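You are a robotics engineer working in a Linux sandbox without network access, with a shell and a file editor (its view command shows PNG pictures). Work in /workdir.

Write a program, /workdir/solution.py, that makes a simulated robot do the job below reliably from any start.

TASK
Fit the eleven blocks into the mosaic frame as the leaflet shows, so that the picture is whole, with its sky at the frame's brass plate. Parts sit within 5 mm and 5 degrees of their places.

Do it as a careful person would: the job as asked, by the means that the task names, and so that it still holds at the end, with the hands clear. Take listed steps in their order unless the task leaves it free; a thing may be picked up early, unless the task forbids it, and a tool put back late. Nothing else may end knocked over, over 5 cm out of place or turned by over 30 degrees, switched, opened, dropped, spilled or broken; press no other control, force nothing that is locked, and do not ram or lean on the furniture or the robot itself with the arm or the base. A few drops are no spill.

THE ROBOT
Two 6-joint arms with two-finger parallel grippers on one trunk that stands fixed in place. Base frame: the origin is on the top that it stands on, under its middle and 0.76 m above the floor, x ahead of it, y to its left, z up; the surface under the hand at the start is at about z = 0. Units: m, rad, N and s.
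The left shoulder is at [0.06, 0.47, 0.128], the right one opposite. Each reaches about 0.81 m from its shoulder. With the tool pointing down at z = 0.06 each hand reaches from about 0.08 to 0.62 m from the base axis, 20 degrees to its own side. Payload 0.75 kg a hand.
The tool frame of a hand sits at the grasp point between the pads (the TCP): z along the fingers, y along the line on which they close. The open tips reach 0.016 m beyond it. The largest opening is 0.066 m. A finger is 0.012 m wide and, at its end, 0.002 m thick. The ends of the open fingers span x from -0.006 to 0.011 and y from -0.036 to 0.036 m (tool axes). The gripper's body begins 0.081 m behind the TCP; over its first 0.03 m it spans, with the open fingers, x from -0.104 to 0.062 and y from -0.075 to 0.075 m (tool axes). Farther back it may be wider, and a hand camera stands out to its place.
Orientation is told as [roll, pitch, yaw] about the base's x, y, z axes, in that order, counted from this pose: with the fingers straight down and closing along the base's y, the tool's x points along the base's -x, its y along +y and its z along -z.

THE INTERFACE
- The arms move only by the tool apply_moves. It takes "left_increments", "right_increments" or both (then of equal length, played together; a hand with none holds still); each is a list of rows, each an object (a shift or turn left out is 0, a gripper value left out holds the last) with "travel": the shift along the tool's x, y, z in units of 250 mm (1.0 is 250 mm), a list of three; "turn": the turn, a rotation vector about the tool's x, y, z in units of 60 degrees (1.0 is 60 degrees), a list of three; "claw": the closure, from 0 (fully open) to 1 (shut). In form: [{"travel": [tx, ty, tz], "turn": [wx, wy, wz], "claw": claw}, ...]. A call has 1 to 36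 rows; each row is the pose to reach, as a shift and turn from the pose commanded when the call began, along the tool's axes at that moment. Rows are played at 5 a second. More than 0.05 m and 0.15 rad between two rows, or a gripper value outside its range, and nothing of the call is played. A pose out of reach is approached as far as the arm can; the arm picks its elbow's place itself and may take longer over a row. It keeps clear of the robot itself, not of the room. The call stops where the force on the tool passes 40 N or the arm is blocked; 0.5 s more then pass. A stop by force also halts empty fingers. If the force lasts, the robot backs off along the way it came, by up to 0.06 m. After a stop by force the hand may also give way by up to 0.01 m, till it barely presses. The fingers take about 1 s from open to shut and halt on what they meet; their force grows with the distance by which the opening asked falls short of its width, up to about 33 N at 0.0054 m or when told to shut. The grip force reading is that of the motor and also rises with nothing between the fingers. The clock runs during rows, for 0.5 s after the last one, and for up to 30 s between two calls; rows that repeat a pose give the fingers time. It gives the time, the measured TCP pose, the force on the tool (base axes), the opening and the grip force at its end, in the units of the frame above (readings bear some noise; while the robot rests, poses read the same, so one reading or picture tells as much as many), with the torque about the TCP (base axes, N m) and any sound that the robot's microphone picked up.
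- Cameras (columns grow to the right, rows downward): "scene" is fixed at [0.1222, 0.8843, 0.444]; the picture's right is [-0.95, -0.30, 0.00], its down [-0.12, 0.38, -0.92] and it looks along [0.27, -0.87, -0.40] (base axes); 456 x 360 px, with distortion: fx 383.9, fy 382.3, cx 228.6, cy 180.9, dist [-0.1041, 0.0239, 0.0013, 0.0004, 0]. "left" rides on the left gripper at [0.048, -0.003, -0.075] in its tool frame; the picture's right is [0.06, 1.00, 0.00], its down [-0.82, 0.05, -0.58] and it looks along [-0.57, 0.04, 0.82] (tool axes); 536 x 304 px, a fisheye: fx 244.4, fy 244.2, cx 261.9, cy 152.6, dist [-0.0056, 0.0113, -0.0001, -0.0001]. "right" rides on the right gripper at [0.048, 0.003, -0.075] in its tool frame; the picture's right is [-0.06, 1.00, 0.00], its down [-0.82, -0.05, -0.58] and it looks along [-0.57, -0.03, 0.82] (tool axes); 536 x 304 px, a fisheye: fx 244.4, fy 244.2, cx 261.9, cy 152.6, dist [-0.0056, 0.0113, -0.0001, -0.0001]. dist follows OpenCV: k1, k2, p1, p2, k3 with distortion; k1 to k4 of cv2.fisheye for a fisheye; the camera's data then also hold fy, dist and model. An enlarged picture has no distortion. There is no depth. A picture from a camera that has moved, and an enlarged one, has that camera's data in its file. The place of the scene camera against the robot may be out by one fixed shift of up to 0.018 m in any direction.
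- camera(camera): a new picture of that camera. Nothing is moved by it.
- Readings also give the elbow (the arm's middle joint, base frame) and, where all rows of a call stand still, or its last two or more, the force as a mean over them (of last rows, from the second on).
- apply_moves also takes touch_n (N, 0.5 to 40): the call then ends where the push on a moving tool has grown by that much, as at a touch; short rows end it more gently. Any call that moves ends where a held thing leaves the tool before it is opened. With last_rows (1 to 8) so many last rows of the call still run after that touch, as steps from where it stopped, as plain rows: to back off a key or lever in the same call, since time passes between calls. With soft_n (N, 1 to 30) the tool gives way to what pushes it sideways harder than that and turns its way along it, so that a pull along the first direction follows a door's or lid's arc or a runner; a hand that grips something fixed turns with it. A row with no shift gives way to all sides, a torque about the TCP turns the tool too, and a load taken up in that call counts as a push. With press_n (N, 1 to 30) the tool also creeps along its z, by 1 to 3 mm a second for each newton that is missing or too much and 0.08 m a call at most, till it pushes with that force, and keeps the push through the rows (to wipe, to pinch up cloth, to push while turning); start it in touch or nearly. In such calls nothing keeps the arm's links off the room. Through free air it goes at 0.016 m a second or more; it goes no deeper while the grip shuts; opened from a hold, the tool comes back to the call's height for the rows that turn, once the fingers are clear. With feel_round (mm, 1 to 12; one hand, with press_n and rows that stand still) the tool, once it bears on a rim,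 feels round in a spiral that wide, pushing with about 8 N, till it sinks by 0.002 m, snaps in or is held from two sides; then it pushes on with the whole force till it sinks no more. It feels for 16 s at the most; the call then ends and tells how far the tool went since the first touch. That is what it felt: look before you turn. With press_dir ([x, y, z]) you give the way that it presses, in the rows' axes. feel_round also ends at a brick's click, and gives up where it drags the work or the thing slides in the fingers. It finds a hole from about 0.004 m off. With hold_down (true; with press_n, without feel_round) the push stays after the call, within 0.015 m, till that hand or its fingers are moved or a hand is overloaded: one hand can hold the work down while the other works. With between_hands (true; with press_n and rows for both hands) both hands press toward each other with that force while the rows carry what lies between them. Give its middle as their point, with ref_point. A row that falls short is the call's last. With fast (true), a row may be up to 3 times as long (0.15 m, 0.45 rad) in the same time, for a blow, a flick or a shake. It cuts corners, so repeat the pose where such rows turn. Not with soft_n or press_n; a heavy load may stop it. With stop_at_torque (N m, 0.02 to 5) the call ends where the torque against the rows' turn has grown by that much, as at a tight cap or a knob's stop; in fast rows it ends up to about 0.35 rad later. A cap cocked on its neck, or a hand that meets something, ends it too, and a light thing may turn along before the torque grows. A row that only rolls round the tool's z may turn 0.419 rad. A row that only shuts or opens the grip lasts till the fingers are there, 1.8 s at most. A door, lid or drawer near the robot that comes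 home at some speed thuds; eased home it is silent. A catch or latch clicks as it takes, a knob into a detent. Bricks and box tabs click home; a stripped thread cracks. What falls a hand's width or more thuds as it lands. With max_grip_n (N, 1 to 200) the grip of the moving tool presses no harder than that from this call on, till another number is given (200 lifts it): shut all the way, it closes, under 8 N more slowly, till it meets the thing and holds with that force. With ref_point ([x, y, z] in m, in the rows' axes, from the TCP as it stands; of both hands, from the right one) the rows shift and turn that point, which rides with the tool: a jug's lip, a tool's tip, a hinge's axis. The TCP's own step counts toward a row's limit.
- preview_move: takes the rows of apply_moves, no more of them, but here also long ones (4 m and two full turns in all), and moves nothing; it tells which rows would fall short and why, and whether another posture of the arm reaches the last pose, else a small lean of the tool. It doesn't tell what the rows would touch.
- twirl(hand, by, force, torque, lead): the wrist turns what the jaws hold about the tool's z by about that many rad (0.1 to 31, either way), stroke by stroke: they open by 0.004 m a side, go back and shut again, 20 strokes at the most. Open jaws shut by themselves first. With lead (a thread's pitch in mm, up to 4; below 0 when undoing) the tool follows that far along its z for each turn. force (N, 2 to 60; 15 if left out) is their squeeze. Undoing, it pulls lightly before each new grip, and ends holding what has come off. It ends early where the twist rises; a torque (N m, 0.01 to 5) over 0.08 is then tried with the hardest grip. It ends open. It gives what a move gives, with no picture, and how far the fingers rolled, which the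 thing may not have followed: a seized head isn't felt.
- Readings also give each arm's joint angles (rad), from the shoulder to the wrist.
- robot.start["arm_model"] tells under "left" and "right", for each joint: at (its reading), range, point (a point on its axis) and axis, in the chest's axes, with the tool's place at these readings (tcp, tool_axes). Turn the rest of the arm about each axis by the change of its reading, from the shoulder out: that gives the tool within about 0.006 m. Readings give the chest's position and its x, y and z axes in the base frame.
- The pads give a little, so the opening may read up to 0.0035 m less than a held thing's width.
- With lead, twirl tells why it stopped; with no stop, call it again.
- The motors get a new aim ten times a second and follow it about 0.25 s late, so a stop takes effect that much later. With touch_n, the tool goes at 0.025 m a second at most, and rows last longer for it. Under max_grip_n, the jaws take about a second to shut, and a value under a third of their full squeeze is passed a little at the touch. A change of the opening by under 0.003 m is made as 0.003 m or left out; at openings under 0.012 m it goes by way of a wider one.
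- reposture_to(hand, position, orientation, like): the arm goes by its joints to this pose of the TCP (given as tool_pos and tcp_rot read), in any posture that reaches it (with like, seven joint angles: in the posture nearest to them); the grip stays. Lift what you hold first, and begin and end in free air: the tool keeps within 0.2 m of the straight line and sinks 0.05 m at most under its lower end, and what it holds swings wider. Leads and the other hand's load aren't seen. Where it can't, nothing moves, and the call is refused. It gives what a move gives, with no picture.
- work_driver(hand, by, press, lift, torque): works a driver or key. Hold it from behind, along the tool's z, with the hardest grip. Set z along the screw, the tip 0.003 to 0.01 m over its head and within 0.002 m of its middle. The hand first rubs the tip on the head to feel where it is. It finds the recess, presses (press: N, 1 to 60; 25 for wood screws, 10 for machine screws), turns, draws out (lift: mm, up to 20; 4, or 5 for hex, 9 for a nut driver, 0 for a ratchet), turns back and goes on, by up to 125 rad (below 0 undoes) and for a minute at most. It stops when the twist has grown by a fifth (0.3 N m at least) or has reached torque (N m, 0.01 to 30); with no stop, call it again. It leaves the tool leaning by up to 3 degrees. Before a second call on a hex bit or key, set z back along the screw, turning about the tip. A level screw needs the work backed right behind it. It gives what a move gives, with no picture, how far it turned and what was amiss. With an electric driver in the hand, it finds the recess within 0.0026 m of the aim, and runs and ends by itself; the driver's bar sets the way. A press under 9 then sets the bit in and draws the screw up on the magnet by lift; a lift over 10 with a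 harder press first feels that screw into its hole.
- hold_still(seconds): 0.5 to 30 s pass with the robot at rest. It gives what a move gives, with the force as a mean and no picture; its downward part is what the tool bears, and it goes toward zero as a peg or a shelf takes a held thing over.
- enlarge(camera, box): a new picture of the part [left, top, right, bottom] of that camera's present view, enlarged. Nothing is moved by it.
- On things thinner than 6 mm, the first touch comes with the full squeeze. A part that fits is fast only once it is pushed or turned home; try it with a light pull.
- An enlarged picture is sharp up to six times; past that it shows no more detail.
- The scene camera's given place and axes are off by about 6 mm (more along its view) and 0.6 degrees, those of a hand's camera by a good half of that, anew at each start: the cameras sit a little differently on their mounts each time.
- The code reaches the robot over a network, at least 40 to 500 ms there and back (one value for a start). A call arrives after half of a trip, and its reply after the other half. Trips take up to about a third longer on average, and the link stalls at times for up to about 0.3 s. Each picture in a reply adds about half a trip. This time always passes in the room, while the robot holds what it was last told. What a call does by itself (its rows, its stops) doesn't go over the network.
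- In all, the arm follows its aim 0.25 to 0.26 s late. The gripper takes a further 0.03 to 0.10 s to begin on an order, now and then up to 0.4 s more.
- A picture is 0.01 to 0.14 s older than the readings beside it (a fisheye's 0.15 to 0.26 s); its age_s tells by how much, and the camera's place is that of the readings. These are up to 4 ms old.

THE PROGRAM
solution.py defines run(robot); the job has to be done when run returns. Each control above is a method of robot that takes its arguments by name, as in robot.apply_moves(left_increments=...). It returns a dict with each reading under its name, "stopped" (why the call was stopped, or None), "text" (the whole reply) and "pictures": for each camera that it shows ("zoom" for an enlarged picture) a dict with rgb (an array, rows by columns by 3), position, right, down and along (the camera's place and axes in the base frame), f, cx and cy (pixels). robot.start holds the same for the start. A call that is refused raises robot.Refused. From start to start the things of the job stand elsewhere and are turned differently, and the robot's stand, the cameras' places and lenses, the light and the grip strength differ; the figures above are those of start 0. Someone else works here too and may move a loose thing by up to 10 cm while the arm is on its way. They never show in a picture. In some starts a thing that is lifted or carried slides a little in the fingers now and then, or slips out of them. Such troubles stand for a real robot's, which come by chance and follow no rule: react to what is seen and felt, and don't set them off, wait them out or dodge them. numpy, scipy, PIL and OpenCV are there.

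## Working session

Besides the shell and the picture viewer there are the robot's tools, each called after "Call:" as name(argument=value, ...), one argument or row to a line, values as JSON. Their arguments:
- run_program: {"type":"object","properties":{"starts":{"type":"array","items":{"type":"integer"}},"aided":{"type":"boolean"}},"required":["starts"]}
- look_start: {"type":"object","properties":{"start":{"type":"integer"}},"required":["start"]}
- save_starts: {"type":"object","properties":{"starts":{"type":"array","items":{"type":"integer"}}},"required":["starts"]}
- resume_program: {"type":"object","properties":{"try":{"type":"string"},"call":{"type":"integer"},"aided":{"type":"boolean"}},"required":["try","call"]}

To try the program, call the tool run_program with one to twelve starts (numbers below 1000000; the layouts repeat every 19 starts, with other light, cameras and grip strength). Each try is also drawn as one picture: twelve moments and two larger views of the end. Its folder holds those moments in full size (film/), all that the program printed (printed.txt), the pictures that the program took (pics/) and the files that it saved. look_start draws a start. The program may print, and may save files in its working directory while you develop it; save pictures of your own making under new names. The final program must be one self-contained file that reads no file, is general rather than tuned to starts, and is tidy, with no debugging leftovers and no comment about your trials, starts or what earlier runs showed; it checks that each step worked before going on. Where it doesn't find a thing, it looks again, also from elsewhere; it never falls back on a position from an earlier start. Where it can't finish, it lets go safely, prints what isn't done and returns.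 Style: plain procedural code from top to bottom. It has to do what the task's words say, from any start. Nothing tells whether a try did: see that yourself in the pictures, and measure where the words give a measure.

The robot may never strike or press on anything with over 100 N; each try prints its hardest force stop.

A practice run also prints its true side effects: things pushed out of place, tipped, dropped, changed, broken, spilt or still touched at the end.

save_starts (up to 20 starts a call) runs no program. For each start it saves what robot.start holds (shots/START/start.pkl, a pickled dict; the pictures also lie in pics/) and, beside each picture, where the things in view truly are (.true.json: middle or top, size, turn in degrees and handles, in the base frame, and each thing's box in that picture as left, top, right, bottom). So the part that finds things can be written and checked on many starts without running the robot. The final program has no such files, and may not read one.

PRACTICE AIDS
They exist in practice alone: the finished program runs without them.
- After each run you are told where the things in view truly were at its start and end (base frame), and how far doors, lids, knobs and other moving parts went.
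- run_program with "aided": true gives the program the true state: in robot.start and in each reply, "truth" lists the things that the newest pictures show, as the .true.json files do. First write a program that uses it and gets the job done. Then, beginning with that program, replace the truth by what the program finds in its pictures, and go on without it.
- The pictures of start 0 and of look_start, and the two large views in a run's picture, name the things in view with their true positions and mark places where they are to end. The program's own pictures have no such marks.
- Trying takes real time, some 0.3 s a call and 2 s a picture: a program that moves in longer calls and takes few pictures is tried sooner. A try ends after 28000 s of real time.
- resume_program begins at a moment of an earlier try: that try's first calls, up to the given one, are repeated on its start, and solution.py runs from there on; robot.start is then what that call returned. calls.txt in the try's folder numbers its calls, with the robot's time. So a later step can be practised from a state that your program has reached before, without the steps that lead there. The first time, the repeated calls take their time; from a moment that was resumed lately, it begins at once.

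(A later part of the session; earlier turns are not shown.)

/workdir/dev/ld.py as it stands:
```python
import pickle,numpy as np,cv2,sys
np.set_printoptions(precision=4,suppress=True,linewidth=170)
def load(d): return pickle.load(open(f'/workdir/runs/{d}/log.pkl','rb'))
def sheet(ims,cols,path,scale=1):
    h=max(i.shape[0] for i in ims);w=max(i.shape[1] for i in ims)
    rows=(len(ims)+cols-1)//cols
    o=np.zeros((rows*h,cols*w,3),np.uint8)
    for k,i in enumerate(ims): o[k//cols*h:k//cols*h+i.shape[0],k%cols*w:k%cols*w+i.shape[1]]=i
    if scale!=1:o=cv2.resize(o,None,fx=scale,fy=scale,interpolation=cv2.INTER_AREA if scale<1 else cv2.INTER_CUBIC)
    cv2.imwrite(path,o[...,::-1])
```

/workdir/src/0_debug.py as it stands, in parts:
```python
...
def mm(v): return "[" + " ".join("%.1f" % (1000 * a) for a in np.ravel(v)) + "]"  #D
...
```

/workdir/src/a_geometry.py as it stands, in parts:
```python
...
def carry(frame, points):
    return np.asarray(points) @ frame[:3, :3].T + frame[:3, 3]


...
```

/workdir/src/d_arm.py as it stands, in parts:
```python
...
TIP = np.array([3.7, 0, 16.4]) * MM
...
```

```bash
cd /workdir && cat src/g_task.py
```

```text
# ---------------------------------------------------------------- handling the blocks

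# Where each block is pushed once it is in, east and north of its place in millimetres. That lies
# beyond what it then touches, so the blocks close up and those to come have all the room there is.
SNUG = {"S": (-4, 4), "h": (-5, 4), "m": (-6, 4), "c": (-7, -2), "T": (-4, -2), "k": (4, 4),
        "P": (5, 5), "N": (-5, 5), "Z": (0, 5), "L": (2, 5), "B": (-4, 4)}
# The blocks that go in between two others, with the one to their west and the one to their east.
BETWEEN = {"P": "mk", "N": "Tm", "Z": "NP"}


def pick(job, arm, key, grip):
    """Close in on the block, looking twice on the way, take it and lift it."""
    make_way(job, arm)
    go(job, arm, job.blocks[key] @ grip.tool @ pose([0, 0, -0.05]), grip.opening)
    for back, reach in ((DEPTH + 0.007, 0.012), (0, 0.003)):
        moved = sight_block(job, arm, key, reach)
        scene, tool = scenery(job, job.blocks), job.blocks[key] @ grip.tool
        if moved > reach + 0.002 or pick_cost(job, arm, scene, job.blocks[key], grip, 0.0005) == np.inf:
            raise Setback("the %s block lies differently than was thought" % NAMES[key])
        if back:
            straight(job, arm, tool @ pose([0, 0, -back]))
    job.tried.append((key, grip.tool))
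    leeway = np.clip(distance(carry(tool, finger_points(grip.opening)), scene.low) / 3, 0.0008, 0.0015)
    settle(job, arm, tool @ pose([0, 0, -DEPTH - 0.004]), TIP, leeway, 3)
    inch(job, arm, tool @ pose([0, 0, -0.004]), TIP, leeway)
    settle(job, arm, tool, TIP, leeway)
    say(job, "  at grip", mm(gap(tool @ pose(TIP), tool_of(job, arm) @ pose(TIP))))  #D
    if miss(job, arm, tool, TIP)[1] > 0.003:
        raise Setback("the fingers did not get down beside the %s block" % NAMES[key])
    set_fingers(job, arm, 0)
    if abs(arm.width - grip.width + 0.0015) > 0.004:
        set_fingers(job, arm, grip.opening)
        raise Setback("the fingers missed the %s block" % NAMES[key])
    arm.held, arm.hold = key, inv(tool_of(job, arm)) @ job.blocks.pop(key)
    arm.hold[1, 3] -= carry(arm.hold @ grip.tool, TIP)[1]
    straight(job, arm, shifted(tool, [0, 0, 0.025]))
    sight_load(job, arm)
    job.tried.pop()


def withdraw(job, arm, key, reach):
    """Lift the hand off the block and see where the block has come to lie."""
    above = shifted(tool_of(job, arm), [0, 0, 0.025])
    inch(job, arm, shifted(above, [0, 0, -0.013]), TIP, 0.001)
    straight(job, arm, above, rest=0)
    back = above @ pose([0, 0, -0.02])
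    clear = strain(job, arm, scenery(job, job.blocks), [back], finger_points(WIDEST), 0.002) < np.inf
    straight(job, arm, back if clear else above, opening=WIDEST, rest=5 if arm.width < 0.02 else 3)
    sight_block(job, arm, key, reach)


def let_go(job, arm):
    """Stop pushing, open the fingers a little and withdraw."""
    key = arm.held
    job.blocks[key], arm.held = resting(job, key, tool_of(job, arm) @ arm.hold), None
    arm.way = np.zeros(6)
    play(job, arm, [arm.joints - lag(arm, arm.joints, arm.way)] * 3, min(arm.width + PLAY + 0.002, WIDEST))
    withdraw(job, arm, key, 0.006)


def drag(job, key, move):
    """Press the closed fingertips lightly on the block's top and draw it along, as far as the hand has room."""
    arm, before = move.arm, carry(job.blocks[key], move.spot)
    make_way(job, arm)
    go(job, arm, move.tool @ pose([0, 0, -0.05]), WIDEST)
    moved = sight_block(job, arm, key, 0.012)
    tool, scene = shifted(move.tool, carry(job.blocks[key], move.spot) - before), scenery(job, covers_of(job, key))
    pace = 0.001 if tilt_of(job.blocks[key]) > TILTED else 0.005
    postures, made = [], np.zeros(3)
    for shift in np.linspace(np.zeros(3), move.shift, int(np.linalg.norm(move.shift) / pace) + 2):
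        touching, pressing = (posture(job, arm, shifted(tool, shift - [0, 0, z])) for z in (0, 0.006))
        if touching is None or pressing is None or min(room_for(job, arm, scene, touching, finger_points(0))) < -0.004:
            break
        postures, made = postures + [pressing], shift
    if moved > 0.014 or len(postures) < 2:
        raise Setback("the %s block lies differently than was thought" % NAMES[key])
    set_fingers(job, arm, 0)
    straight(job, arm, shifted(tool, [0, 0, 0.008]))
    settle(job, arm, shifted(tool, [0, 0, 0.005]), TIP, 0.0015, 2)
    follow(job, arm, np.linspace(arm.joints, postures[0], 4)[1:])
    say(job, "  pressed", mm(gap(tool @ pose(TIP), tool_of(job, arm) @ pose(TIP))), job.reply[arm.name + "_wrist_force"])  #D
    follow(job, arm, postures[1:])
    say(job, "  dragged", mm(made), mm(gap(tool @ pose(TIP), tool_of(job, arm) @ pose(TIP))), job.reply[arm.name + "_wrist_force"])  #D
    if np.linalg.norm(made) > 0.02:
        job.blocks[key] = shifted(job.blocks[key], made)
    withdraw(job, arm, key, 0.012)


def foot_of(arm):
    return carry(arm.hold, [0, 0, -THICK])


def set_down(job, arm, place):
    go(job, arm, shifted(place, [0, 0, HOVER]) @ inv(arm.hold))
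    sight_load(job, arm)
    straight(job, arm, shifted(place, [0, 0, 0.007]) @ inv(arm.hold))
    sink(job, arm, place @ inv(arm.hold), foot_of(arm), 0.004, 0)
    let_go(job, arm)


def put_aside(job, arm):
    """Set the held block down on the nearest free place, else where it is."""
    key, tool, scene = arm.held, tool_of(job, arm), scenery(job, job.blocks)
    grip = SimpleNamespace(tool=inv(arm.hold), opening=min(arm.width + 0.015, WIDEST))
    for stage in stages(job, key, scene, [tool @ arm.hold]):
        if pick_cost(job, arm, scene, stage, grip) < 0.5 and route(
                job, arm, scene, tool, shifted(stage @ grip.tool, [0, 0, HOVER]), load_of(key, arm.hold, arm.width)):
            set_down(job, arm, stage)
            return
    set_down(job, arm, resting(job, key, tool @ arm.hold))


# ---------------------------------------------------------------- fitting a block

def near_home(job, key, east, north, up, yaw=0):
    """The block's pose in the room when it is this far from its place."""
    return job.mosaic @ home(key) @ pose([east, north, up], [0, 0, yaw])


def offset(job, key):
    """How far the block lies from its place: east, north, up and turns about these."""
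    return gap(home(key), inv(job.mosaic) @ job.blocks[key])


def inward_of(key):
    """The way, east and north, that leads the block away from the rims that it lies against."""
    rows, columns = np.nonzero(TILING == key)
    return np.array([int(0 in columns) - int(6 in columns), int(5 in rows) - int(0 in rows)])


def entry(job, key):
    """East, north and yaw at which the block best passes between its neighbours, its room there and the tightest way."""
    solids = np.vstack([boxes(GROUND)] + [block_boxes(other, job.blocks[other]) for other in job.seated])
    points = at_height(np.vstack([outline(key), walk(outline(key), 0.003)[0]]), -THICK / 2)
    liked = np.r_[3.5 * inward_of(key), 0]

    def room(shift):
        return distances(carry(near_home(job, key, *shift[:2] * MM, 0, shift[2] / 50), points), solids) / MM

    best = minimize(lambda shift: np.exp(-room(shift) / 0.7).sum() + 0.03 * ((shift - liked) ** 2 * [1, 1, 4]).sum(),
                    np.zeros(3), method="Powell").x
    tightest = min(np.eye(3)[:2], key=lambda way: max(room(best + 1.5 * way).min(), room(best - 1.5 * way).min()))
    return best * [MM, MM, 1 / 50], room(best).min() * MM, tightest


def sight_both(job, arm):
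    """Look at the held block and the frame; gives the height of the block's highest corner over the floor."""
    job.frame_seen = sight_frame(job, arm, sight_load(job, arm))
    if not job.frame_seen: say(job, "SETBACK", "(frame not seen)")  #D
    say(job, "   NOW", mm(gap(home(arm.held) @ pose([0, 0, -THICK]), inv(job.mosaic) @ tool_of(job, arm) @ arm.hold @ pose([0, 0, -THICK]))), "off", job.off(arm.held, tool_of(job, arm) @ arm.hold))  #D
    return carry(tool_of(job, arm) @ arm.hold, at_height(outline(arm.held), -THICK))[:, 2].max() - FLOOR_Z


def pass_neighbours(job, arm, attempt):
    """Lower the held block's foot between the blocks that lie in the frame; gives east, north and yaw."""
    key = arm.held
    for height in (0.005, None):
        sight_both(job, arm)
        if height and not job.frame_seen and attempt == 0:
            trace_frame(job)
            raise Setback("the frame is not where it was")
        shift, room, tightest = entry(job, key)
        leeway = np.clip(room / 2, 0.0007, 0.002)
        say(job, "  entry", mm(shift), "room", mm(room), tightest)  #D
        shift[:2] += 0.0007 * (attempt > 1) * np.array([np.cos(2.4 * attempt), np.sin(2.4 * attempt)])
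        tool = near_home(job, key, *shift[:2], THICK, shift[2]) @ inv(arm.hold)
        if height:
            settle(job, arm, raised(arm, tool, height), foot_of(arm), max(leeway, 0.001))
    if not sink(job, arm, tool, foot_of(arm), leeway, 0.005):
        say(job, "  rub")  #D
        rub = [near_home(job, key, *(shift + tightest * size * MM)[:2], THICK - 0.005, shift[2]) @ inv(arm.hold)
               for size in (0, 2.5, -2.5, 3.5, -3.5, 0)]
        follow(job, arm, line(job, arm, rub, 0.002) or [arm.joints])
    if sight_both(job, arm) > THICK - 0.0015 and room < 0.01:
        raise Setback("the %s block caught on a neighbour" % NAMES[key])
    return shift


def pass_rim(job, arm, attempt, east, north, yaw):
    """Push the held block clear of the rim, which is lower, and take it down as far as the fingers can go."""
    key, inward = arm.held, inward_of(arm.held)
    east, north = np.where(inward, np.maximum((2.5 + min(attempt, 3) / 2) * MM, inward * [east, north]) * inward, [east, north])
    tool = near_home(job, key, east, north, RIM_Z - FLOOR_Z, 0 if inward.any() else yaw) @ inv(arm.hold)
    fingers, scene = carry(inv(arm.hold), finger_points(arm.width + PLAY + 0.003)), scenery(job, job.blocks)
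    rise = next((z for z in np.arange(0.002, 0.012, 0.0005)
                 if distance(carry(near_home(job, key, 0, 0, z), fingers), scene.low) > 0), 0.012)
    say(job, "  rise", mm(rise))  #D
    sink(job, arm, tool, foot_of(arm), 0.0015, RIM_Z - FLOOR_Z - rise)
    if sight_both(job, arm) > max(rise + 0.004, 0.008):
        raise Setback("the %s block caught on the rim" % NAMES[key])
    return rise


def insert(job, arm):
    key = arm.held
    attempt, job.attempts[key] = job.attempts[key], job.attempts[key] + 1
    go(job, arm, near_home(job, key, 0, 0, HOVER) @ inv(arm.hold))
    rise = pass_rim(job, arm, attempt, *pass_neighbours(job, arm, attempt))
    settle(job, arm, near_home(job, key, *np.array(SNUG[key]) * MM, rise) @ inv(arm.hold), foot_of(arm), 0.0015, 3)
    let_go(job, arm)


def make_room(job, key):
    """If the two blocks that this one goes between lie close, draw one of them aside; tells whether it did."""
    if key not in BETWEEN or job.shoves[key] > job.attempts[key] // 2 + 1:
        return False
    cells = [CELLS[other][np.argmin(np.linalg.norm(CELLS[other] + gap(home(key), home(other))[:2], axis=1))]
             for other in BETWEEN[key]]
    west, east = (offset(job, other)[0] - offset(job, other)[5] * cell[1] for other, cell in zip(BETWEEN[key], cells))
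    say(job, "  between", mm(west), mm(east))  #D
    if east - west > 0.0015:
        return False
    job.shoves[key] += 1
    which = int(east + west < 0)
    shift = job.mosaic[:3, 0] * ((0.008 - east) if which else (-0.008 - west))
    move = stroke(job, BETWEEN[key][which], [cells[which]], shift)
    if move:
        drag(job, BETWEEN[key][which], move)
    return bool(move)


def is_seated(job, key):
    off, top = offset(job, key), carry(job.blocks[key], at_height(outline(key), 0))[:, 2].max()
    if np.hypot(*off[:2]) < 0.05 and key not in job.seated: say(job, "SEAT", key, mm(off), mm(top - SEAT_Z))  #D
    return np.hypot(*off[:2]) < 0.007 and abs(off[5]) < 0.08 and top < SEAT_Z + 0.0035


def is_nearly_seated(job, key):
    off = offset(job, key)
    return np.hypot(*off[:2]) < 0.014 and abs(off[5]) < 0.2 and off[2] < 0.013


def press_home(job, key):
    """A stroke that presses on the block where it stands highest and draws it to its place, or None."""
    spots = sorted(middle_spots(key), key=lambda spot: -round(carry(job.blocks[key], [*spot, 0])[2] / 0.004))
    shift = np.r_[0.004 * inward_of(key) - offset(job, key)[:2], -max(offset(job, key)[2], 0) / 2]
    return stroke(job, key, spots[:3], job.mosaic[:3, :3] @ shift)


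# ---------------------------------------------------------------- the job

def draw_out(job, key):
    """If the furniture keeps the fingers from the block, draw it into the open; tells whether no more is to be done."""
    if not search(job, [key], job.lost.get(key)) or can_grip(job, key, job.blocks[key], {}, np.inf):
        return True
    move = way_out(job, key)
    if move:
        drag(job, key, move)
    return move is None


def carry_on(job, arm, key):
    """Go on with the block that a hand still holds: try again to fit it, or put it down to take it anew."""
    sight_load(job, arm)
    if arm.held == key and job.attempts[key] % 4 < 3 and can_seat(job, arm):
        insert(job, arm)
    else:
        job.attempts[arm.held] += 1
        put_aside(job, arm)


def move_on(job, key):
    """Fit a loose block, or do what has to come first: make room for it, draw it along or put it somewhere handier."""
    nearly = is_nearly_seated(job, key)
    if not nearly and make_room(job, key):
        return
    job.presses[key] += nearly
    steps = None if nearly and job.presses[key] % 3 else plan(job, key)
    if steps is None:
        move = press_home(job, key) if nearly else way_out(job, key)
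        if move is None:
            forget(job, key)
            raise Setback("the %s block can be neither gripped nor drawn" % NAMES[key])
        drag(job, key, move)
        return
    arm, grip, stage = steps
    pick(job, arm, key, grip)
    if stage is not None:
        set_down(job, arm, stage)
    elif can_seat(job, arm):
        insert(job, arm)


def waiting(job):
    return [key for key in NAMES if key not in job.seated]


def advance(job, key):
    """Take the block that is due one step on; tells whether it is due no longer."""
    for arm in job.arms:
        if arm.held:
            carry_on(job, arm, key)
            return False
    if not search(job, [key], job.lost.get(key)):
        raise Setback("the %s block was not found" % NAMES[key])
    if is_nearly_seated(job, key) and not is_seated(job, key):
        inspect(job, [key])
    if key in job.blocks and is_seated(job, key):
        job.seated.append(key)
    elif key in job.blocks and waiting(job)[0] == key:
        move_on(job, key)
    return waiting(job)[:1] != [key]


def check_whole(job):
    """Look over the finished picture, one half with each hand; only blocks that lie flat in place stay seated."""
    keys = sorted(job.seated, key=lambda key: job.blocks[key][1, 3])
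    for half in (keys[:6], keys[6:]):
        half = [key for key in half if key in job.blocks]
        inspect(job, half)
        job.seated += [key for key in half if key in job.blocks and is_seated(job, key)]
    return not waiting(job)


def stand_by(job):
    """Bring both hands to their own sides, where their moves begin."""
    for arm in job.arms:
        reposture(job, arm, parked(arm))
    return True


def clear_hand(job, arm):
    if arm.held:
        put_aside(job, arm)
    park(job, arm)
    return True


def recover(job):
    """After a setback, get the hands clear and note a block that has left them."""
    for arm in job.arms:
        tool = tool_of(job, arm)
        back_off(job, arm)
        if arm.held and arm.width < 0.02:
            job.lost[arm.held], arm.held = (tool @ arm.hold)[:3, 3], None


def persist(job, tries, step, *subject):
    """Repeat a step till it tells that it is done, recovering from whatever goes wrong; tells whether it got done."""
    for _ in range(tries):
        try:
            if job.shaken:
                recover(job)
            job.shaken = False
            if step(job, *subject):
                return True
        except Exception as trouble:
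            say(job, "SETBACK", trouble if isinstance(trouble, Setback) else __import__("traceback").format_exc())  #D
            job.shaken, job.trouble = True, str(trouble)
    return False


def assemble(job):
    """Do the job; tells whether the picture was seen to be whole."""
    if not persist(job, 2, stand_by):
        return False
    for arm in job.arms:
        if not persist(job, 3, calibrate, arm):
            return False
    persist(job, 2, search, list(NAMES))
    for key in NAMES:
        persist(job, 6, draw_out, key)
    for _ in range(4 * len(NAMES)):
        if not waiting(job):
            if persist(job, 1, check_whole):
                return True
        elif not persist(job, 16, advance, waiting(job)[0]):
            return False
    return False


def run(robot):
    job = SimpleNamespace(
        robot=robot, arms=[new_arm(robot.start, "left", 1), new_arm(robot.start, "right", -1)],
        room=pose([0.33, -0.04, 0]), mosaic=np.eye(4), frame_seen=False,
        doubt=np.diag([0.1, 0.1, 0.001, 0.001, 0.001, 0.02] + ([0.04] * 5 + [0.06]) * 2) ** 2,
        blocks={}, seated=[], lost={}, tried=[], attempts=Counter(), shoves=Counter(), presses=Counter(),
        shaken=False, trouble="none")
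    debug(job)  #D
    whole = assemble(job)
    for arm in job.arms:
        if not persist(job, 3, clear_hand, arm):
            print("Not done: the %s hand is not clear." % arm.name)
    if whole:
        print("The picture is whole.")
    else:
        print("Not done: the picture was not seen whole. Blocks not in place: %s. Last trouble: %s."
              % (", ".join(NAMES[key] for key in waiting(job)) or "none", job.trouble))
    say(job, "END", "".join(job.seated), worst(job)); pickle.dump(job.log, open("log.pkl", "wb"))  #D
```

```bash
cd /workdir && for s in 1 20 39; do echo "== $s"; grep -E "stroke|pressed|dragged|sight m|SETBACK" runs/022_start$s/say.txt | head -40; done; cat dev/t15.py
```

```text
== 1
35 111s stroke m right cost 1.57 spot [3.2 12.4] shift [-38.1 17.7 2.1] axis [ 0.6  -0.22 -0.77] x [ 0.72 -0.26  0.64]
38 129s   sight m 0.7 moved [3.8 -0.5 0.1 -33.4 25.8 9.6] off [-1.0 1.1 1.3] yaw -0.5 tilt 30.9/33
42 138s   pressed [-0.0 1.4 0.1 1.7 -9.4 -7.6] [-10.0, -2.0, 15.5]
45 149s   dragged [-38.1 17.7 2.1] [-37.0 19.5 3.6 3.6 -12.7 2.0] [1.4, 2.0, 2.0]
49 153s   sight m 0.72 moved [38.5 -16.3 -2.2 5.5 5.1 -13.0] off [-0.7 1.6 1.3] yaw -0.2 tilt 31.2/34
49 153s stroke m right cost 1.94 spot [3.4 28.0] shift [-42.0 1.1 2.1] axis [ 0.63 -0.11 -0.77] x [ 0.75 -0.13  0.64]
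51 166s   sight m 0.72 moved [-0.1 0.4 -0.4 2.5 -1.1 2.6] off [-0.8 2.0 0.9] yaw 0.0 tilt 31.1/34
56 174s   pressed [-1.3 3.4 0.0 7.2 -11.9 4.3] [-10.1, -2.0, 14.7]
59 186s   dragged [-42.0 1.1 2.1] [-39.7 0.8 1.4 4.3 -12.4 -6.3] [0.7, 2.4, 0.9]
63 190s   sight m 0.72 moved [41.4 -1.1 -2.0 -4.4 2.3 0.4] off [-1.4 1.9 1.0] yaw -1.0 tilt 31.3/34
63 190s stroke m right cost 1.77 spot [3.4 14.0] shift [-42.0 1.1 2.1] axis [ 0.63 -0.11 -0.77] x [ 0.75 -0.13  0.64]
65 203s   sight m 0.72 moved [0.1 0.2 0.1 -1.2 1.3 0.7] off [-1.4 2.1 1.0] yaw -1.0 tilt 31.3/34
70 211s   pressed [-0.6 2.4 -0.4 8.8 -10.7 3.4] [-12.9, -3.1, 15.5]
73 222s   dragged [-42.0 1.1 2.1] [-40.8 1.3 0.4 4.4 -12.1 1.2] [1.9, 1.4, 0.9]
77 226s   sight m 0.68 moved [41.3 -1.0 -2.1 -7.4 4.8 0.5] off [-1.1 2.1 1.1] yaw -1.1 tilt 31.6/34
77 226s stroke m right cost 1.72 spot [3.1 12.4] shift [-38.2 17.4 2.1] axis [ 0.63 -0.11 -0.77] x [ 0.75 -0.13  0.64]
79 238s   sight m 0.69 moved [0.4 -0.2 0.0 -2.2 0.0 3.2] off [-0.8 1.9 1.1] yaw -1.0 tilt 31.6/34
84 247s   pressed [-0.0 1.2 -0.0 8.8 -10.8 -0.7] [-10.5, -3.5, 15.3]
87 258s   dragged [-38.2 17.4 2.1] [-36.4 18.6 3.9 1.6 -14.9 1.4] [0.7, 1.1, 3.2]
91 263s   sight m 0.74 moved [38.6 -15.9 -2.1 16.4 -17.4 -3.4] off [-1.2 1.6 1.0] yaw 0.1 tilt 30.6/33
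91 263s stroke m right cost 1.78 spot [3.4 14.0] shift [-42.0 1.0 2.1] axis [ 0.63 -0.11 -0.77] x [ 0.75 -0.13  0.64]
93 274s   sight m 0.72 moved [0.1 0.1 0.0 -7.5 3.1 -0.7] off [-1.2 1.6 1.0] yaw -0.0 tilt 30.8/33
97 282s   pressed [-0.8 2.1 -0.1 3.9 -10.3 -6.3] [-13.4, -2.2, 15.7]
100 293s   dragged [-42.0 1.0 2.1] [-40.5 1.4 1.0 7.3 -12.4 -0.0] [2.4, 1.9, 0.2]
104 297s   sight m 0.69 moved [41.2 -1.2 -2.5 -10.3 26.9 0.0] off [-1.2 1.3 0.8] yaw -1.2 tilt 32.3/35
104 297s stroke m right cost 1.72 spot [3.1 12.4] shift [-38.2 17.4 2.6] axis [ 0.63 -0.11 -0.77] x [ 0.75 -0.13  0.64]
106 309s   sight m 0.7 moved [-0.1 -0.1 1.1 -1.3 6.5 4.5] off [-1.4 1.2 2.0] yaw -1.0 tilt 32.7/35
110 316s   pressed [0.3 1.1 -0.7 4.8 -10.8 -3.9] [-8.1, -1.9, 13.3]
113 327s   dragged [-38.2 17.4 2.6] [-37.3 18.5 2.3 6.9 -10.2 -7.8] [1.8, 0.9, 2.9]
117 332s   sight m 0.72 moved [38.8 -15.4 -3.8 22.9 -29.4 5.6] off [-0.5 2.3 0.6] yaw -0.3 tilt 31.0/33
== 20
155 391s stroke m right cost 2.26 spot [0.0 14.0] shift [-42.0 1.1 0.5] axis [ 0.6  -0.22 -0.77] x [ 0.72 -0.26  0.64]
158 410s   sight m 0.64 moved [-0.5 1.5 0.6 -38.6 -26.9 -7.2] off [0.8 0.5 4.7] yaw -0.5 tilt 31.2/33
162 420s   pressed [3.2 0.6 -0.8 -1.6 -10.1 4.6] [0.3, 0.1, 8.4]
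165 432s   dragged [-42.0 1.1 0.5] [-41.7 1.5 -5.4 -0.3 -0.8 -2.1] [5.2, 4.3, -3.3]
169 436s   sight m 0.58 moved [41.7 -1.3 -0.7 -4.0 4.7 -9.1] off [0.4 0.3 4.6] yaw -1.1 tilt 31.4/34
169 436s stroke m right cost 2.22 spot [0.0 14.0] shift [-42.0 1.1 0.5] axis [ 0.6  -0.22 -0.77] x [ 0.72 -0.26  0.64]
171 449s   sight m 0.63 moved [0.2 0.2 0.7 -14.5 11.5 0.6] off [0.5 0.4 5.3] yaw -1.3 tilt 32.1/34
175 458s   pressed [2.7 0.3 -0.7 1.5 -12.3 5.7] [1.8, -0.1, 8.9]
178 470s   dragged [-42.0 1.1 0.5] [-41.9 1.0 -5.4 -3.2 0.2 -3.6] [5.9, 4.2, -3.8]
182 475s   sight m 0.59 moved [41.8 -1.0 -1.9 29.1 -48.7 7.7] off [0.8 0.6 3.7] yaw -0.4 tilt 29.3/31
182 475s stroke m right cost 2.22 spot [0.0 14.0] shift [-42.0 1.1 1.0] axis [ 0.6  -0.22 -0.77] x [ 0.72 -0.26  0.64]
184 489s   sight m 0.67 moved [0.6 0.3 -0.4 -2.5 -4.1 -2.0] off [1.5 1.0 3.3] yaw -0.6 tilt 29.1/31
188 498s   pressed [3.1 0.4 -0.2 4.9 -9.1 3.8] [1.3, -0.9, 8.1]
191 510s   dragged [-42.0 1.1 1.0] [-41.5 1.3 -3.9 0.5 -1.0 -0.4] [4.9, 3.3, -3.6]
195 515s   sight m 0.59 moved [41.1 -1.3 -0.7 -5.4 43.2 -5.2] off [0.2 0.7 3.9] yaw -0.9 tilt 31.5/34
195 515s stroke m right cost 2.21 spot [0.0 14.0] shift [-42.0 1.1 1.0] axis [ 0.6  -0.22 -0.77] x [ 0.72 -0.26  0.64]
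197 527s   sight m 0.61 moved [0.0 0.4 1.3 -10.8 10.7 3.2] off [0.2 1.0 5.3] yaw -0.9 tilt 32.2/34
201 537s   pressed [2.2 0.2 -0.5 0.2 -11.9 9.4] [-2.6, -1.9, 9.6]
204 548s   dragged [-42.0 1.1 1.0] [-41.9 0.2 -5.2 -1.8 -0.3 -2.3] [6.8, 4.8, -3.5]
208 554s   sight m 0.61 moved [41.7 -1.3 -2.0 -2.1 10.5 -5.2] off [0.8 0.8 4.4] yaw -1.3 tilt 32.8/35
208 554s stroke m right cost 2.2 spot [0.0 14.0] shift [-42.0 1.1 0.5] axis [ 0.6  -0.22 -0.77] x [ 0.72 -0.26  0.64]
210 566s   sight m 0.56 moved [-0.3 0.2 2.3 8.6 13.6 6.9] off [0.4 1.0 6.7] yaw -0.7 tilt 33.5/35
215 576s   pressed [2.2 0.9 -0.4 1.6 -5.5 7.3] [-1.6, -0.9, 8.8]
218 588s   dragged [-42.0 1.1 0.5] [-41.8 1.0 -5.7 -0.2 -0.7 1.0] [6.2, 4.6, -4.6]
222 593s   sight m 0.59 moved [42.3 -1.0 -3.0 -2.2 4.2 -6.0] off [0.7 0.0 4.2] yaw -1.1 tilt 33.8/37
222 593s stroke m right cost 2.2 spot [0.0 14.0] shift [-42.0 1.1 0.5] axis [ 0.6  -0.22 -0.77] x [ 0.72 -0.26  0.64]
224 606s   sight m 0.6 moved [-0.3 -0.0 2.4 -25.2 23.6 4.1] off [0.2 -0.2 6.8] yaw -1.3 tilt 35.2/37
228 616s   pressed [2.5 0.1 -1.1 1.1 -10.9 3.2] [2.3, 1.3, 6.8]
231 627s   dragged [-42.0 1.1 0.5] [-41.4 0.6 -6.0 -1.1 1.7 -2.2] [6.0, 4.3, -4.2]
235 632s   sight m 0.61 moved [42.7 -1.0 -3.4 30.3 -60.3 -1.2] off [1.4 0.0 3.5] yaw -0.9 tilt 31.7/35
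== 39
35 114s stroke m right cost 1.89 spot [3.2 29.5] shift [-39.2 -15.2 1.6] axis [ 0.63 -0.11 -0.77] x [ 0.75 -0.13  0.64]
38 135s   sight m 0.68 moved [2.5 -1.1 -0.6 6.4 36.8 19.7] off [0.6 -0.5 2.0] yaw 0.1 tilt 30.7/33
42 143s   pressed [1.7 0.2 0.2 0.2 -12.8 -0.4] [-6.4, -2.7, 15.0]
45 154s   dragged [-39.2 -15.2 1.6] [-31.5 -9.1 7.2 16.0 -32.1 9.6] [7.1, 3.8, 5.8]
49 158s   sight m 0.92 moved [15.1 10.0 1.9 11.3 -537.3 41.3] off [0.6 -0.6 0.1] yaw 0.5 tilt 0.1/0
49 158s stroke m right cost 1.37 spot [3.4 26.0] shift [-48.5 26.0 0.0] axis [ 0.55 -0.1  -0.83] x [ 0.82 -0.14  0.56]
51 170s   sight m 0.85 moved [0.1 -0.3 0.7 0.1 0.6 1.7] off [0.7 -0.9 0.8] yaw 0.6 tilt 0.0/0
55 177s   pressed [5.7 0.6 1.8 6.5 -18.6 2.2] [0.2, 1.3, 12.2]
56 180s   dragged [-48.5 26.0 0.0] [-42.2 25.1 0.9 3.7 -17.1 -3.8] [7.3, 3.2, 4.0]
60 184s   sight m 0.91 moved [6.2 -1.4 -0.8 -1.2 0.4 0.5] off [1.5 -0.4 -0.0] yaw 0.6 tilt 0.0/0
60 184s stroke m right cost 0.43 spot [3.2 11.6] shift [-28.8 19.8 0.0] axis [ 0.2  -0.04 -0.98] x [ 0.96 -0.17  0.21]
62 189s   sight m 0.86 moved [-0.1 -0.6 0.5 0.3 -0.2 -1.3] off [1.3 -1.0 0.5] yaw 0.6 tilt 0.0/0
66 196s   pressed [3.0 1.4 0.7 5.0 -15.8 2.9] [-1.0, -0.3, 15.8]
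67 199s   dragged [-28.8 19.8 0.0] [-21.4 18.8 1.1 8.7 -18.4 -7.1] [8.2, 2.9, 4.6]
71 203s   sight m 0.86 moved [6.9 -2.1 0.2 -0.0 0.0 1.3] off [1.4 -1.3 0.7] yaw -0.4 tilt 0.0/0
from lib import *
import re
for d in sys.argv[1:]:
    L=load(d);V={e['call']:e for e in L if e['tag']=='view'};lines=open('/workdir/runs/%s/say.txt'%d).read().splitlines()
    for i,l in enumerate(lines):
        if ' stroke ' in l: key=l.split()[3];ax=l[l.index('axis'):]
        if 'dragged' in l:
            c=int(l.split()[0]);n=NAMES[key]+' mosaic block'
            a=V[max(k for k in V if k<c)]['truth'].get(n);b=V[min(k for k in V if k>c)]['truth'].get(n)
            print(d,c,key,re.findall(r'\[.*?\]',l)[1][:18],'block',a and b and (mm(np.subtract(b['centre'],a['centre'])),b['yaw']-a['yaw'],a['tilt'],b['tilt']),ax)
```

```bash
cd /workdir && ls dev v | head -80; cat dev/lib.py dev/sv.py dev/ed.py; sed -n 30,52p runs/022_start1/calls.txt | cut -c1-200; sed -n 25,45p runs/022_start1/say.txt
```

```text
dev:
an2.pkl
an2.py
an3.py
an4.py
ba.pkl
ba.py
base0.py
boot1.pkl
boot1.py
boot2.py
collect1.py
collect2.py
collect3.py
collect4.py
collect5.py
ed.py
f1.py
f2.py
f3.py
f4.py
f5.py
f6.py
f7.py
fing.pkl
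fing.py
fing2.py
fr.py
kin1.pkl
kin1.py
lay.py
ld.py
lib.py
plot.py
q1.py
q2.py
r1.py
r2.pkl
r2.py
r3.py
r4.py
sv.py
t1.py
t10.py
t11.py
t12.py
t13.py
t14.py
t15.py
t2.py
t2_1.pkl
t2_8.pkl
t3.py
t4.py
t5.py
t6.py
t7.awk
t7.py
t8.py
t9.py
x1.py
x2.py

v:
a.png
b.png
hands0.png
scenes0.png
scenes1.png
t1.png
t8.png
import pickle,time,sys,os,glob
for _f in sorted(glob.glob('/workdir/src/[a-z]_*.py'))+['/workdir/src/0_debug.py']: exec(compile(open(_f).read(),_f,'exec'))
from ld import load,sheet
campose=read_camera;readpose=read_tool
def draw(im,view,key,place,col,camera=None):
    camera=view.camera if camera is None else camera
    if key in NAMES: cv2.polylines(im,[np.int32(np.clip(project(view,carry(inv(camera)@place,at_height(outline(key),0))),-9999,9999)*16)],True,col,1,cv2.LINE_AA,4)
    else:
        for x,y in ((98.5,84.5),(112.5,98.5)):
            for a in project(view,carry(inv(camera)@place,at_height(walk(rectangle(-x,x,-y,y)*MM,.004)[0],RIM_Z))):cv2.circle(im,tuple(np.int32(np.clip(a,-9,999))),1,col,-1)
def start_of(d): return pickle.load(open('/workdir/shots/%d/start.pkl'%(int(d.split('start')[1])%19),'rb'))
def view_of(e,lens=None):
    v=new_view(e['picture'],e['camera']);hide_fingers(v,e['mount'],e['width'])
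    vv,u=(np.indices(v.hidden.shape)-v.centre[::-1,None,None])/v.f;s=np.hypot(u,vv)+1e-9
    v.hidden[np.abs(152.6+244.4*np.arctan(s)*vv/s-152)>152]=1
    return v
MOS=pose(turn=[0,0,-np.pi/2])
def shown(e):
    v=view_of(e);im=e['picture']['rgb'].copy();im[v.hidden>0]//=2
    for k,p in e['found'].items():
        if p is not None:draw(im,v,k,p,(255,0,255),e['frame_fit'].camera if 'frame_fit' in e and not e['held'] and e.get('frame_ok') else None)
    if 'frame_fit' in e:
        r=e['frame_fit']
        for k,p in r.places.items():draw(im,v,k,p,(0,255,0),r.camera)
    cv2.putText(im,'%d %s %s'%(e['call'],e['hand'],e['held'] or ''),(5,22),0,.7,(255,255,0),2);return im
from lib import *
L=load(sys.argv[1]);calls=[int(a) for a in sys.argv[2:] if '-' not in a]+[c for a in sys.argv[2:] if '-' in a for c in range(int(a.split('-')[0]),int(a.split('-')[1])+1)]
ims=[shown(e) for e in L if e['tag']=='view' and e['call'] in calls]
cols=min(4,len(ims));sheet(ims,cols,'../v/a.png',min(1,1700/536/cols))
def sub(p,pairs):
    p='/workdir/src/'+p;s=open(p).read()
    for a,b in pairs:
        assert s.count(a)==1,(p,a,s.count(a));s=s.replace(a,b)
    open(p,'w').write(s)
def between(p,a,b,new):
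    p='/workdir/src/'+p;s=open(p).read();i=s.index(a);j=s.index(b,i) if b else len(s);open(p,'w').write(s[:i]+new+s[j:])
30 93.7 s enlarge
31 102.9 s apply_moves
32 103.1 s enlarge
33 108.1 s apply_moves
34 111.1 s apply_moves
35 111.3 s enlarge
36 126.3 s apply_moves
37 129.2 s apply_moves
38 129.5 s enlarge
39 132.8 s apply_moves
40 134.7 s apply_moves
41 135.9 s apply_moves
42 137.5 s apply_moves
43 142.3 s apply_moves
44 147.0 s apply_moves
45 148.6 s apply_moves
46 149.8 s apply_moves
47 150.8 s apply_moves
48 152.9 s apply_moves
49 153.1 s enlarge
50 166.1 s apply_moves
51 166.3 s enlarge
52 168.5 s apply_moves
40 135s       inch [0.1 -0.3 -3.5 -4.9 -0.8 4.1] step [0.0 9.2 0.0 -7.8 0.0 5.4] [0.0 0.0 0.0 0.0 0.0 0.0]
42 138s   pressed [-0.0 1.4 0.1 1.7 -9.4 -7.6] [-10.0, -2.0, 15.5]
45 149s   dragged [-38.1 17.7 2.1] [-37.0 19.5 3.6 3.6 -12.7 2.0] [1.4, 2.0, 2.0]
45 149s       inch [0.0 0.0 12.0 0.0 0.0 0.0] step [0.0 -32.3 0.0 20.5 9.9 -35.1] [0.0 0.0 0.0 0.0 0.0 0.0]
49 153s   sight m 0.72 moved [38.5 -16.3 -2.2 5.5 5.1 -13.0] off [-0.7 1.6 1.3] yaw -0.2 tilt 31.2/34
49 153s stroke m right cost 1.94 spot [3.4 28.0] shift [-42.0 1.1 2.1] axis [ 0.63 -0.11 -0.77] x [ 0.75 -0.13  0.64]
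51 166s   sight m 0.72 moved [-0.1 0.4 -0.4 2.5 -1.1 2.6] off [-0.8 2.0 0.9] yaw 0.0 tilt 31.1/34
53 170s       inch [1.4 -0.5 -3.3 -4.0 3.2 7.5] step [-5.1 8.6 -0.0 -10.2 -9.9 0.0] [0.0 0.0 0.0 0.0 0.0 0.0]
54 172s       inch [1.0 -1.2 -1.6 -5.4 3.7 3.5] step [-2.2 5.1 -0.0 -10.5 0.0 3.2] [-2.0 0.0 0.0 -0.0 -0.0 0.0]
56 174s   pressed [-1.3 3.4 0.0 7.2 -11.9 4.3] [-10.1, -2.0, 14.7]
59 186s   dragged [-42.0 1.1 2.1] [-39.7 0.8 1.4 4.3 -12.4 -6.3] [0.7, 2.4, 0.9]
59 186s       inch [0.0 0.0 12.0 0.0 0.0 0.0] step [0.0 -33.6 0.0 31.3 8.3 -44.0] [0.0 0.0 0.0 0.0 0.0 0.0]
63 190s   sight m 0.72 moved [41.4 -1.1 -2.0 -4.4 2.3 0.4] off [-1.4 1.9 1.0] yaw -1.0 tilt 31.3/34
63 190s stroke m right cost 1.77 spot [3.4 14.0] shift [-42.0 1.1 2.1] axis [ 0.63 -0.11 -0.77] x [ 0.75 -0.13  0.64]
65 203s   sight m 0.72 moved [0.1 0.2 0.1 -1.2 1.3 0.7] off [-1.4 2.1 1.0] yaw -1.0 tilt 31.3/34
67 207s       inch [0.7 -0.2 -4.1 -6.4 3.0 7.6] step [0.0 11.9 -0.0 -18.0 -2.5 11.1] [0.0 0.0 0.0 0.0 0.0 0.0]
68 208s       inch [0.6 -1.5 -1.5 -4.6 2.9 6.3] step [-9.0 0.0 0.0 14.3 -10.5 -27.9] [0.0 0.0 0.0 -0.0 -2.0 0.0]
70 211s   pressed [-0.6 2.4 -0.4 8.8 -10.7 3.4] [-12.9, -3.1, 15.5]
73 222s   dragged [-42.0 1.1 2.1] [-40.8 1.3 0.4 4.4 -12.1 1.2] [1.9, 1.4, 0.9]
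73 222s       inch [0.0 0.0 12.0 0.0 0.0 0.0] step [0.0 -34.5 0.0 35.2 7.8 -47.8] [0.0 0.0 0.0 0.0 0.0 0.0]
77 226s   sight m 0.68 moved [41.3 -1.0 -2.1 -7.4 4.8 0.5] off [-1.1 2.1 1.1] yaw -1.1 tilt 31.6/34
```

```bash
cd /workdir/dev && cat > p1.py <<'E'
from lib import *
L=load('022_start1')
c=0;M={}
for e in L:
    c+=1
    if e['tag']=='view': c=e['call']
    else: M[c]=e
for k in range(40,49):
    if k in M: print(k,M[k]['t'],M[k]['command'].round(4).tolist(),mm(carry(M[k]['tool'],TIP)),M[k]['force'])
V={e['call']:e for e in L if e['tag']=='view'}
print(V[38]['truth']['middling mosaic block'])
print([ (k,v['centre']) for k,v in V[38]['truth'].items()])
print(mm(V[38]['found']['m'][:3,3]), mm(V[38]['room'][:3,3]))
E
python3 p1.py; ls ../runs/020_start1 ../runs/020_start1/pics | head -30; cat ../runs/020_start1/calls.txt | tail -30
```

```text
40 134.7 [0.6514, 0.4966, 1.7893, -1.0957, 0.6792, -1.3825] [139.4 -304.5 34.8] [-9.8, -4.5, 2.7]
41 135.9 [0.6539, 0.5044, 1.7949, -1.0969, 0.6825, -1.3779] [138.8 -304.7 30.4] [-4.0, -3.6, 1.8]
42 137.5 [0.6541, 0.5292, 1.8131, -1.1421, 0.6581, -1.3233] [139.5 -303.4 26.4] [-10.0, -2.0, 15.5]
43 142.3 [0.7049, 0.4849, 1.8495, -1.1421, 0.6882, -1.2799] [129.1 -296.0 31.2] [7.2, 4.0, 4.3]
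44 147.0 [0.7553, 0.4633, 1.8819, -1.1371, 0.7142, -1.2395] [111.0 -290.5 33.4] [3.9, 0.7, 7.0]
45 148.6 [0.7631, 0.4603, 1.8864, -1.1359, 0.7183, -1.2337] [102.5 -285.3 30.0] [1.4, 2.0, 2.0]
46 149.8 [0.7645, 0.4128, 1.8759, -1.1089, 0.7364, -1.2787] [101.3 -286.6 38.9] [1.5, 1.2, -5.9]
47 150.8 [0.7645, 0.3868, 1.8472, -1.0546, 0.7679, -1.3451] [102.1 -285.1 53.2] [0.9, 0.1, -6.0]
48 152.9 [0.8009, 0.3383, 1.868, -1.0134, 0.8132, -1.3732] [89.3 -280.5 68.0] [6.0, 4.6, -3.6]
{'name': 'middling mosaic block', 'centre': [0.479, -0.317, 0.015], 'size': [0.027, 0.083, 0.02], 'yaw': 0.0, 'tilt': 33, 'foot_top_z': [-0.001, 0.031]}
[('square mosaic block', [0.279, -0.428, 0.015]), ('short mosaic block', [0.365, -0.362, 0.019]), ('middling mosaic block', [0.479, -0.317, 0.015]), ('corner mosaic block', [0.267, -0.269, 0.019]), ('hook mosaic block', [0.292, -0.185, 0.019]), ('tee mosaic block', [0.419, 0.17, 0.019]), ('notched mosaic block', [0.275, 0.28, 0.019]), ('thick mosaic block', [0.431, -0.208, 0.019]), ('long mosaic block', [0.269, 0.395, 0.019]), ('zigzag mosaic block', [0.275, 0.176, 0.019]), ('boot mosaic block', [0.408, 0.273, 0.019]), ('drying box door', [0.501, -0.226, 0.127]), ('drying box knob', [0.494, -0.404, 0.08]), ('paint cup', [0.42, 0.45, 0.03]), ('drying box cord', [0.471, -0.54, 0.031]), ('glue bowl', [0.42, 0.565, 0.021])]
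[133.1 -315.9 24.9] [348.9 0.9 0.0]
../runs/020_start1:
calls.txt
film
film.png
pics
printed.txt
solution.py
z00.png
z01.png
z02.png
z03.png
z04.png
z05.png
z06.png
z07.png
z08.png
z09.png
z10.png
z11.png
z12.png
z13.png
z14.png
z15.png
z16.png
z17.png

../runs/020_start1/pics:
060_zoom.json
060_zoom.png
062_zoom.json
49 142.3 s apply_moves
50 142.6 s enlarge
51 143.9 s apply_moves
52 144.1 s enlarge
53 145.5 s apply_moves
54 145.7 s enlarge
55 147.1 s apply_moves
56 147.3 s enlarge
57 148.7 s apply_moves
58 148.9 s enlarge
59 150.3 s apply_moves
60 150.5 s enlarge
61 151.9 s apply_moves
62 152.1 s enlarge
63 153.5 s apply_moves
64 153.7 s enlarge
65 155.1 s apply_moves
66 155.2 s enlarge
67 156.7 s apply_moves
68 156.9 s enlarge
69 158.3 s apply_moves
70 158.5 s enlarge
71 159.8 s apply_moves
72 160.0 s enlarge
73 161.4 s apply_moves
74 161.6 s enlarge
75 163.0 s apply_moves
76 163.2 s enlarge
77 164.6 s apply_moves
78 164.8 s enlarge
```

```bash
cd /workdir/dev && cat ../runs/020_start1/solution.py | tail -30; cat ../runs/020_start1/printed.txt | cut -c1-220; python3 -c "
from ld import *
import cv2,glob
ims=[cv2.imread(f)[:,:,::-1] for f in sorted(glob.glob('../runs/020_start1/z*.png'))]
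print(ims[0].shape)
sheet(ims[:18],6,'../v/a.png',1600/6/ims[0].shape[1])"
```

```text
import numpy as np
from scipy.spatial.transform import Rotation as R
from PIL import Image
DOWN=np.diag([-1.,1,-1])
def run(robot):
    r=robot.start
    Rt=R.from_euler('xyz',r['right_tcp_rot']).as_matrix()@DOWN
    def show(r,i):
        p=robot.enlarge(camera='right',box=[100,0,430,304])
        t={t['name']:t for t in p.get('truth',[])}
        m=t.get('middling mosaic block',{})
        print(i,r['right_tool_pos'],r['right_wrist_force'],m.get('centre'),m.get('tilt'),m.get('yaw'))
        Image.fromarray(p['pictures']['zoom']['rgb']).save('z%02d.png'%i)
    show(r,0)
    for i in range(1,18):
        d=Rt.T@np.array([-.0027,.0008,0])
        r=robot.apply_moves(right_increments=[dict(travel=(d/.25).tolist())]*2)
        show(r,i)
0 [0.4817, -0.2834, 0.0406] [-10.9, -1.1, 16.4] [0.479, -0.317, 0.015] 32 0.0
1 [0.4816, -0.2832, 0.0403] [-3.5, 0.3, 11.5] [0.479, -0.317, 0.015] 31 0.0
2 [0.4815, -0.2829, 0.0402] [2.2, 2.1, 10.0] [0.479, -0.317, 0.015] 30 0.0
3 [0.4815, -0.2825, 0.0402] [6.9, 3.2, 8.3] [0.479, -0.317, 0.015] 30 0.0
4 [0.4811, -0.2825, 0.0402] [11.6, 4.2, 7.0] [0.479, -0.317, 0.015] 29 0.0
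5 [0.4799, -0.2829, 0.0408] [11.7, 4.2, 7.0] [0.479, -0.317, 0.015] 29 0.0
6 [0.4784, -0.2834, 0.0415] [13.4, 3.8, 7.4] [0.478, -0.317, 0.016] 29 0.0
7 [0.476, -0.2836, 0.0429] [12.7, 2.6, 8.9] [0.478, -0.318, 0.016] 27 0.0
8 [0.4724, -0.2821, 0.0448] [11.1, 2.8, 10.5] [0.477, -0.317, 0.017] 24 0.0
9 [0.4682, -0.2779, 0.0461] [7.4, 2.1, 12.6] [0.475, -0.317, 0.018] 13 0.0
10 [0.4639, -0.2762, 0.0466] [5.6, 2.6, 13.9] [0.473, -0.317, 0.019] 1 0.0
11 [0.463, -0.2763, 0.0468] [8.2, 2.4, 13.7] [0.473, -0.317, 0.019] 0 1.0
12 [0.4613, -0.2762, 0.0468] [8.9, 2.6, 12.4] [0.472, -0.317, 0.019] 1 1.0
13 [0.4585, -0.2757, 0.0472] [9.0, 2.6, 12.4] [0.47, -0.317, 0.02] 4 2.0
14 [0.4565, -0.2756, 0.0472] [8.3, 2.1, 12.6] [0.469, -0.317, 0.02] 4 3.0
15 [0.4544, -0.2756, 0.0473] [8.7, 2.4, 13.5] [0.468, -0.317, 0.02] 5 3.0
16 [0.4523, -0.2754, 0.0474] [7.6, 1.3, 14.3] [0.466, -0.316, 0.02] 7 4.0
17 [0.45, -0.275, 0.0477] [7.2, 1.0, 14.4] [0.465, -0.316, 0.021] 10 5.0
(536, 536, 3)
```

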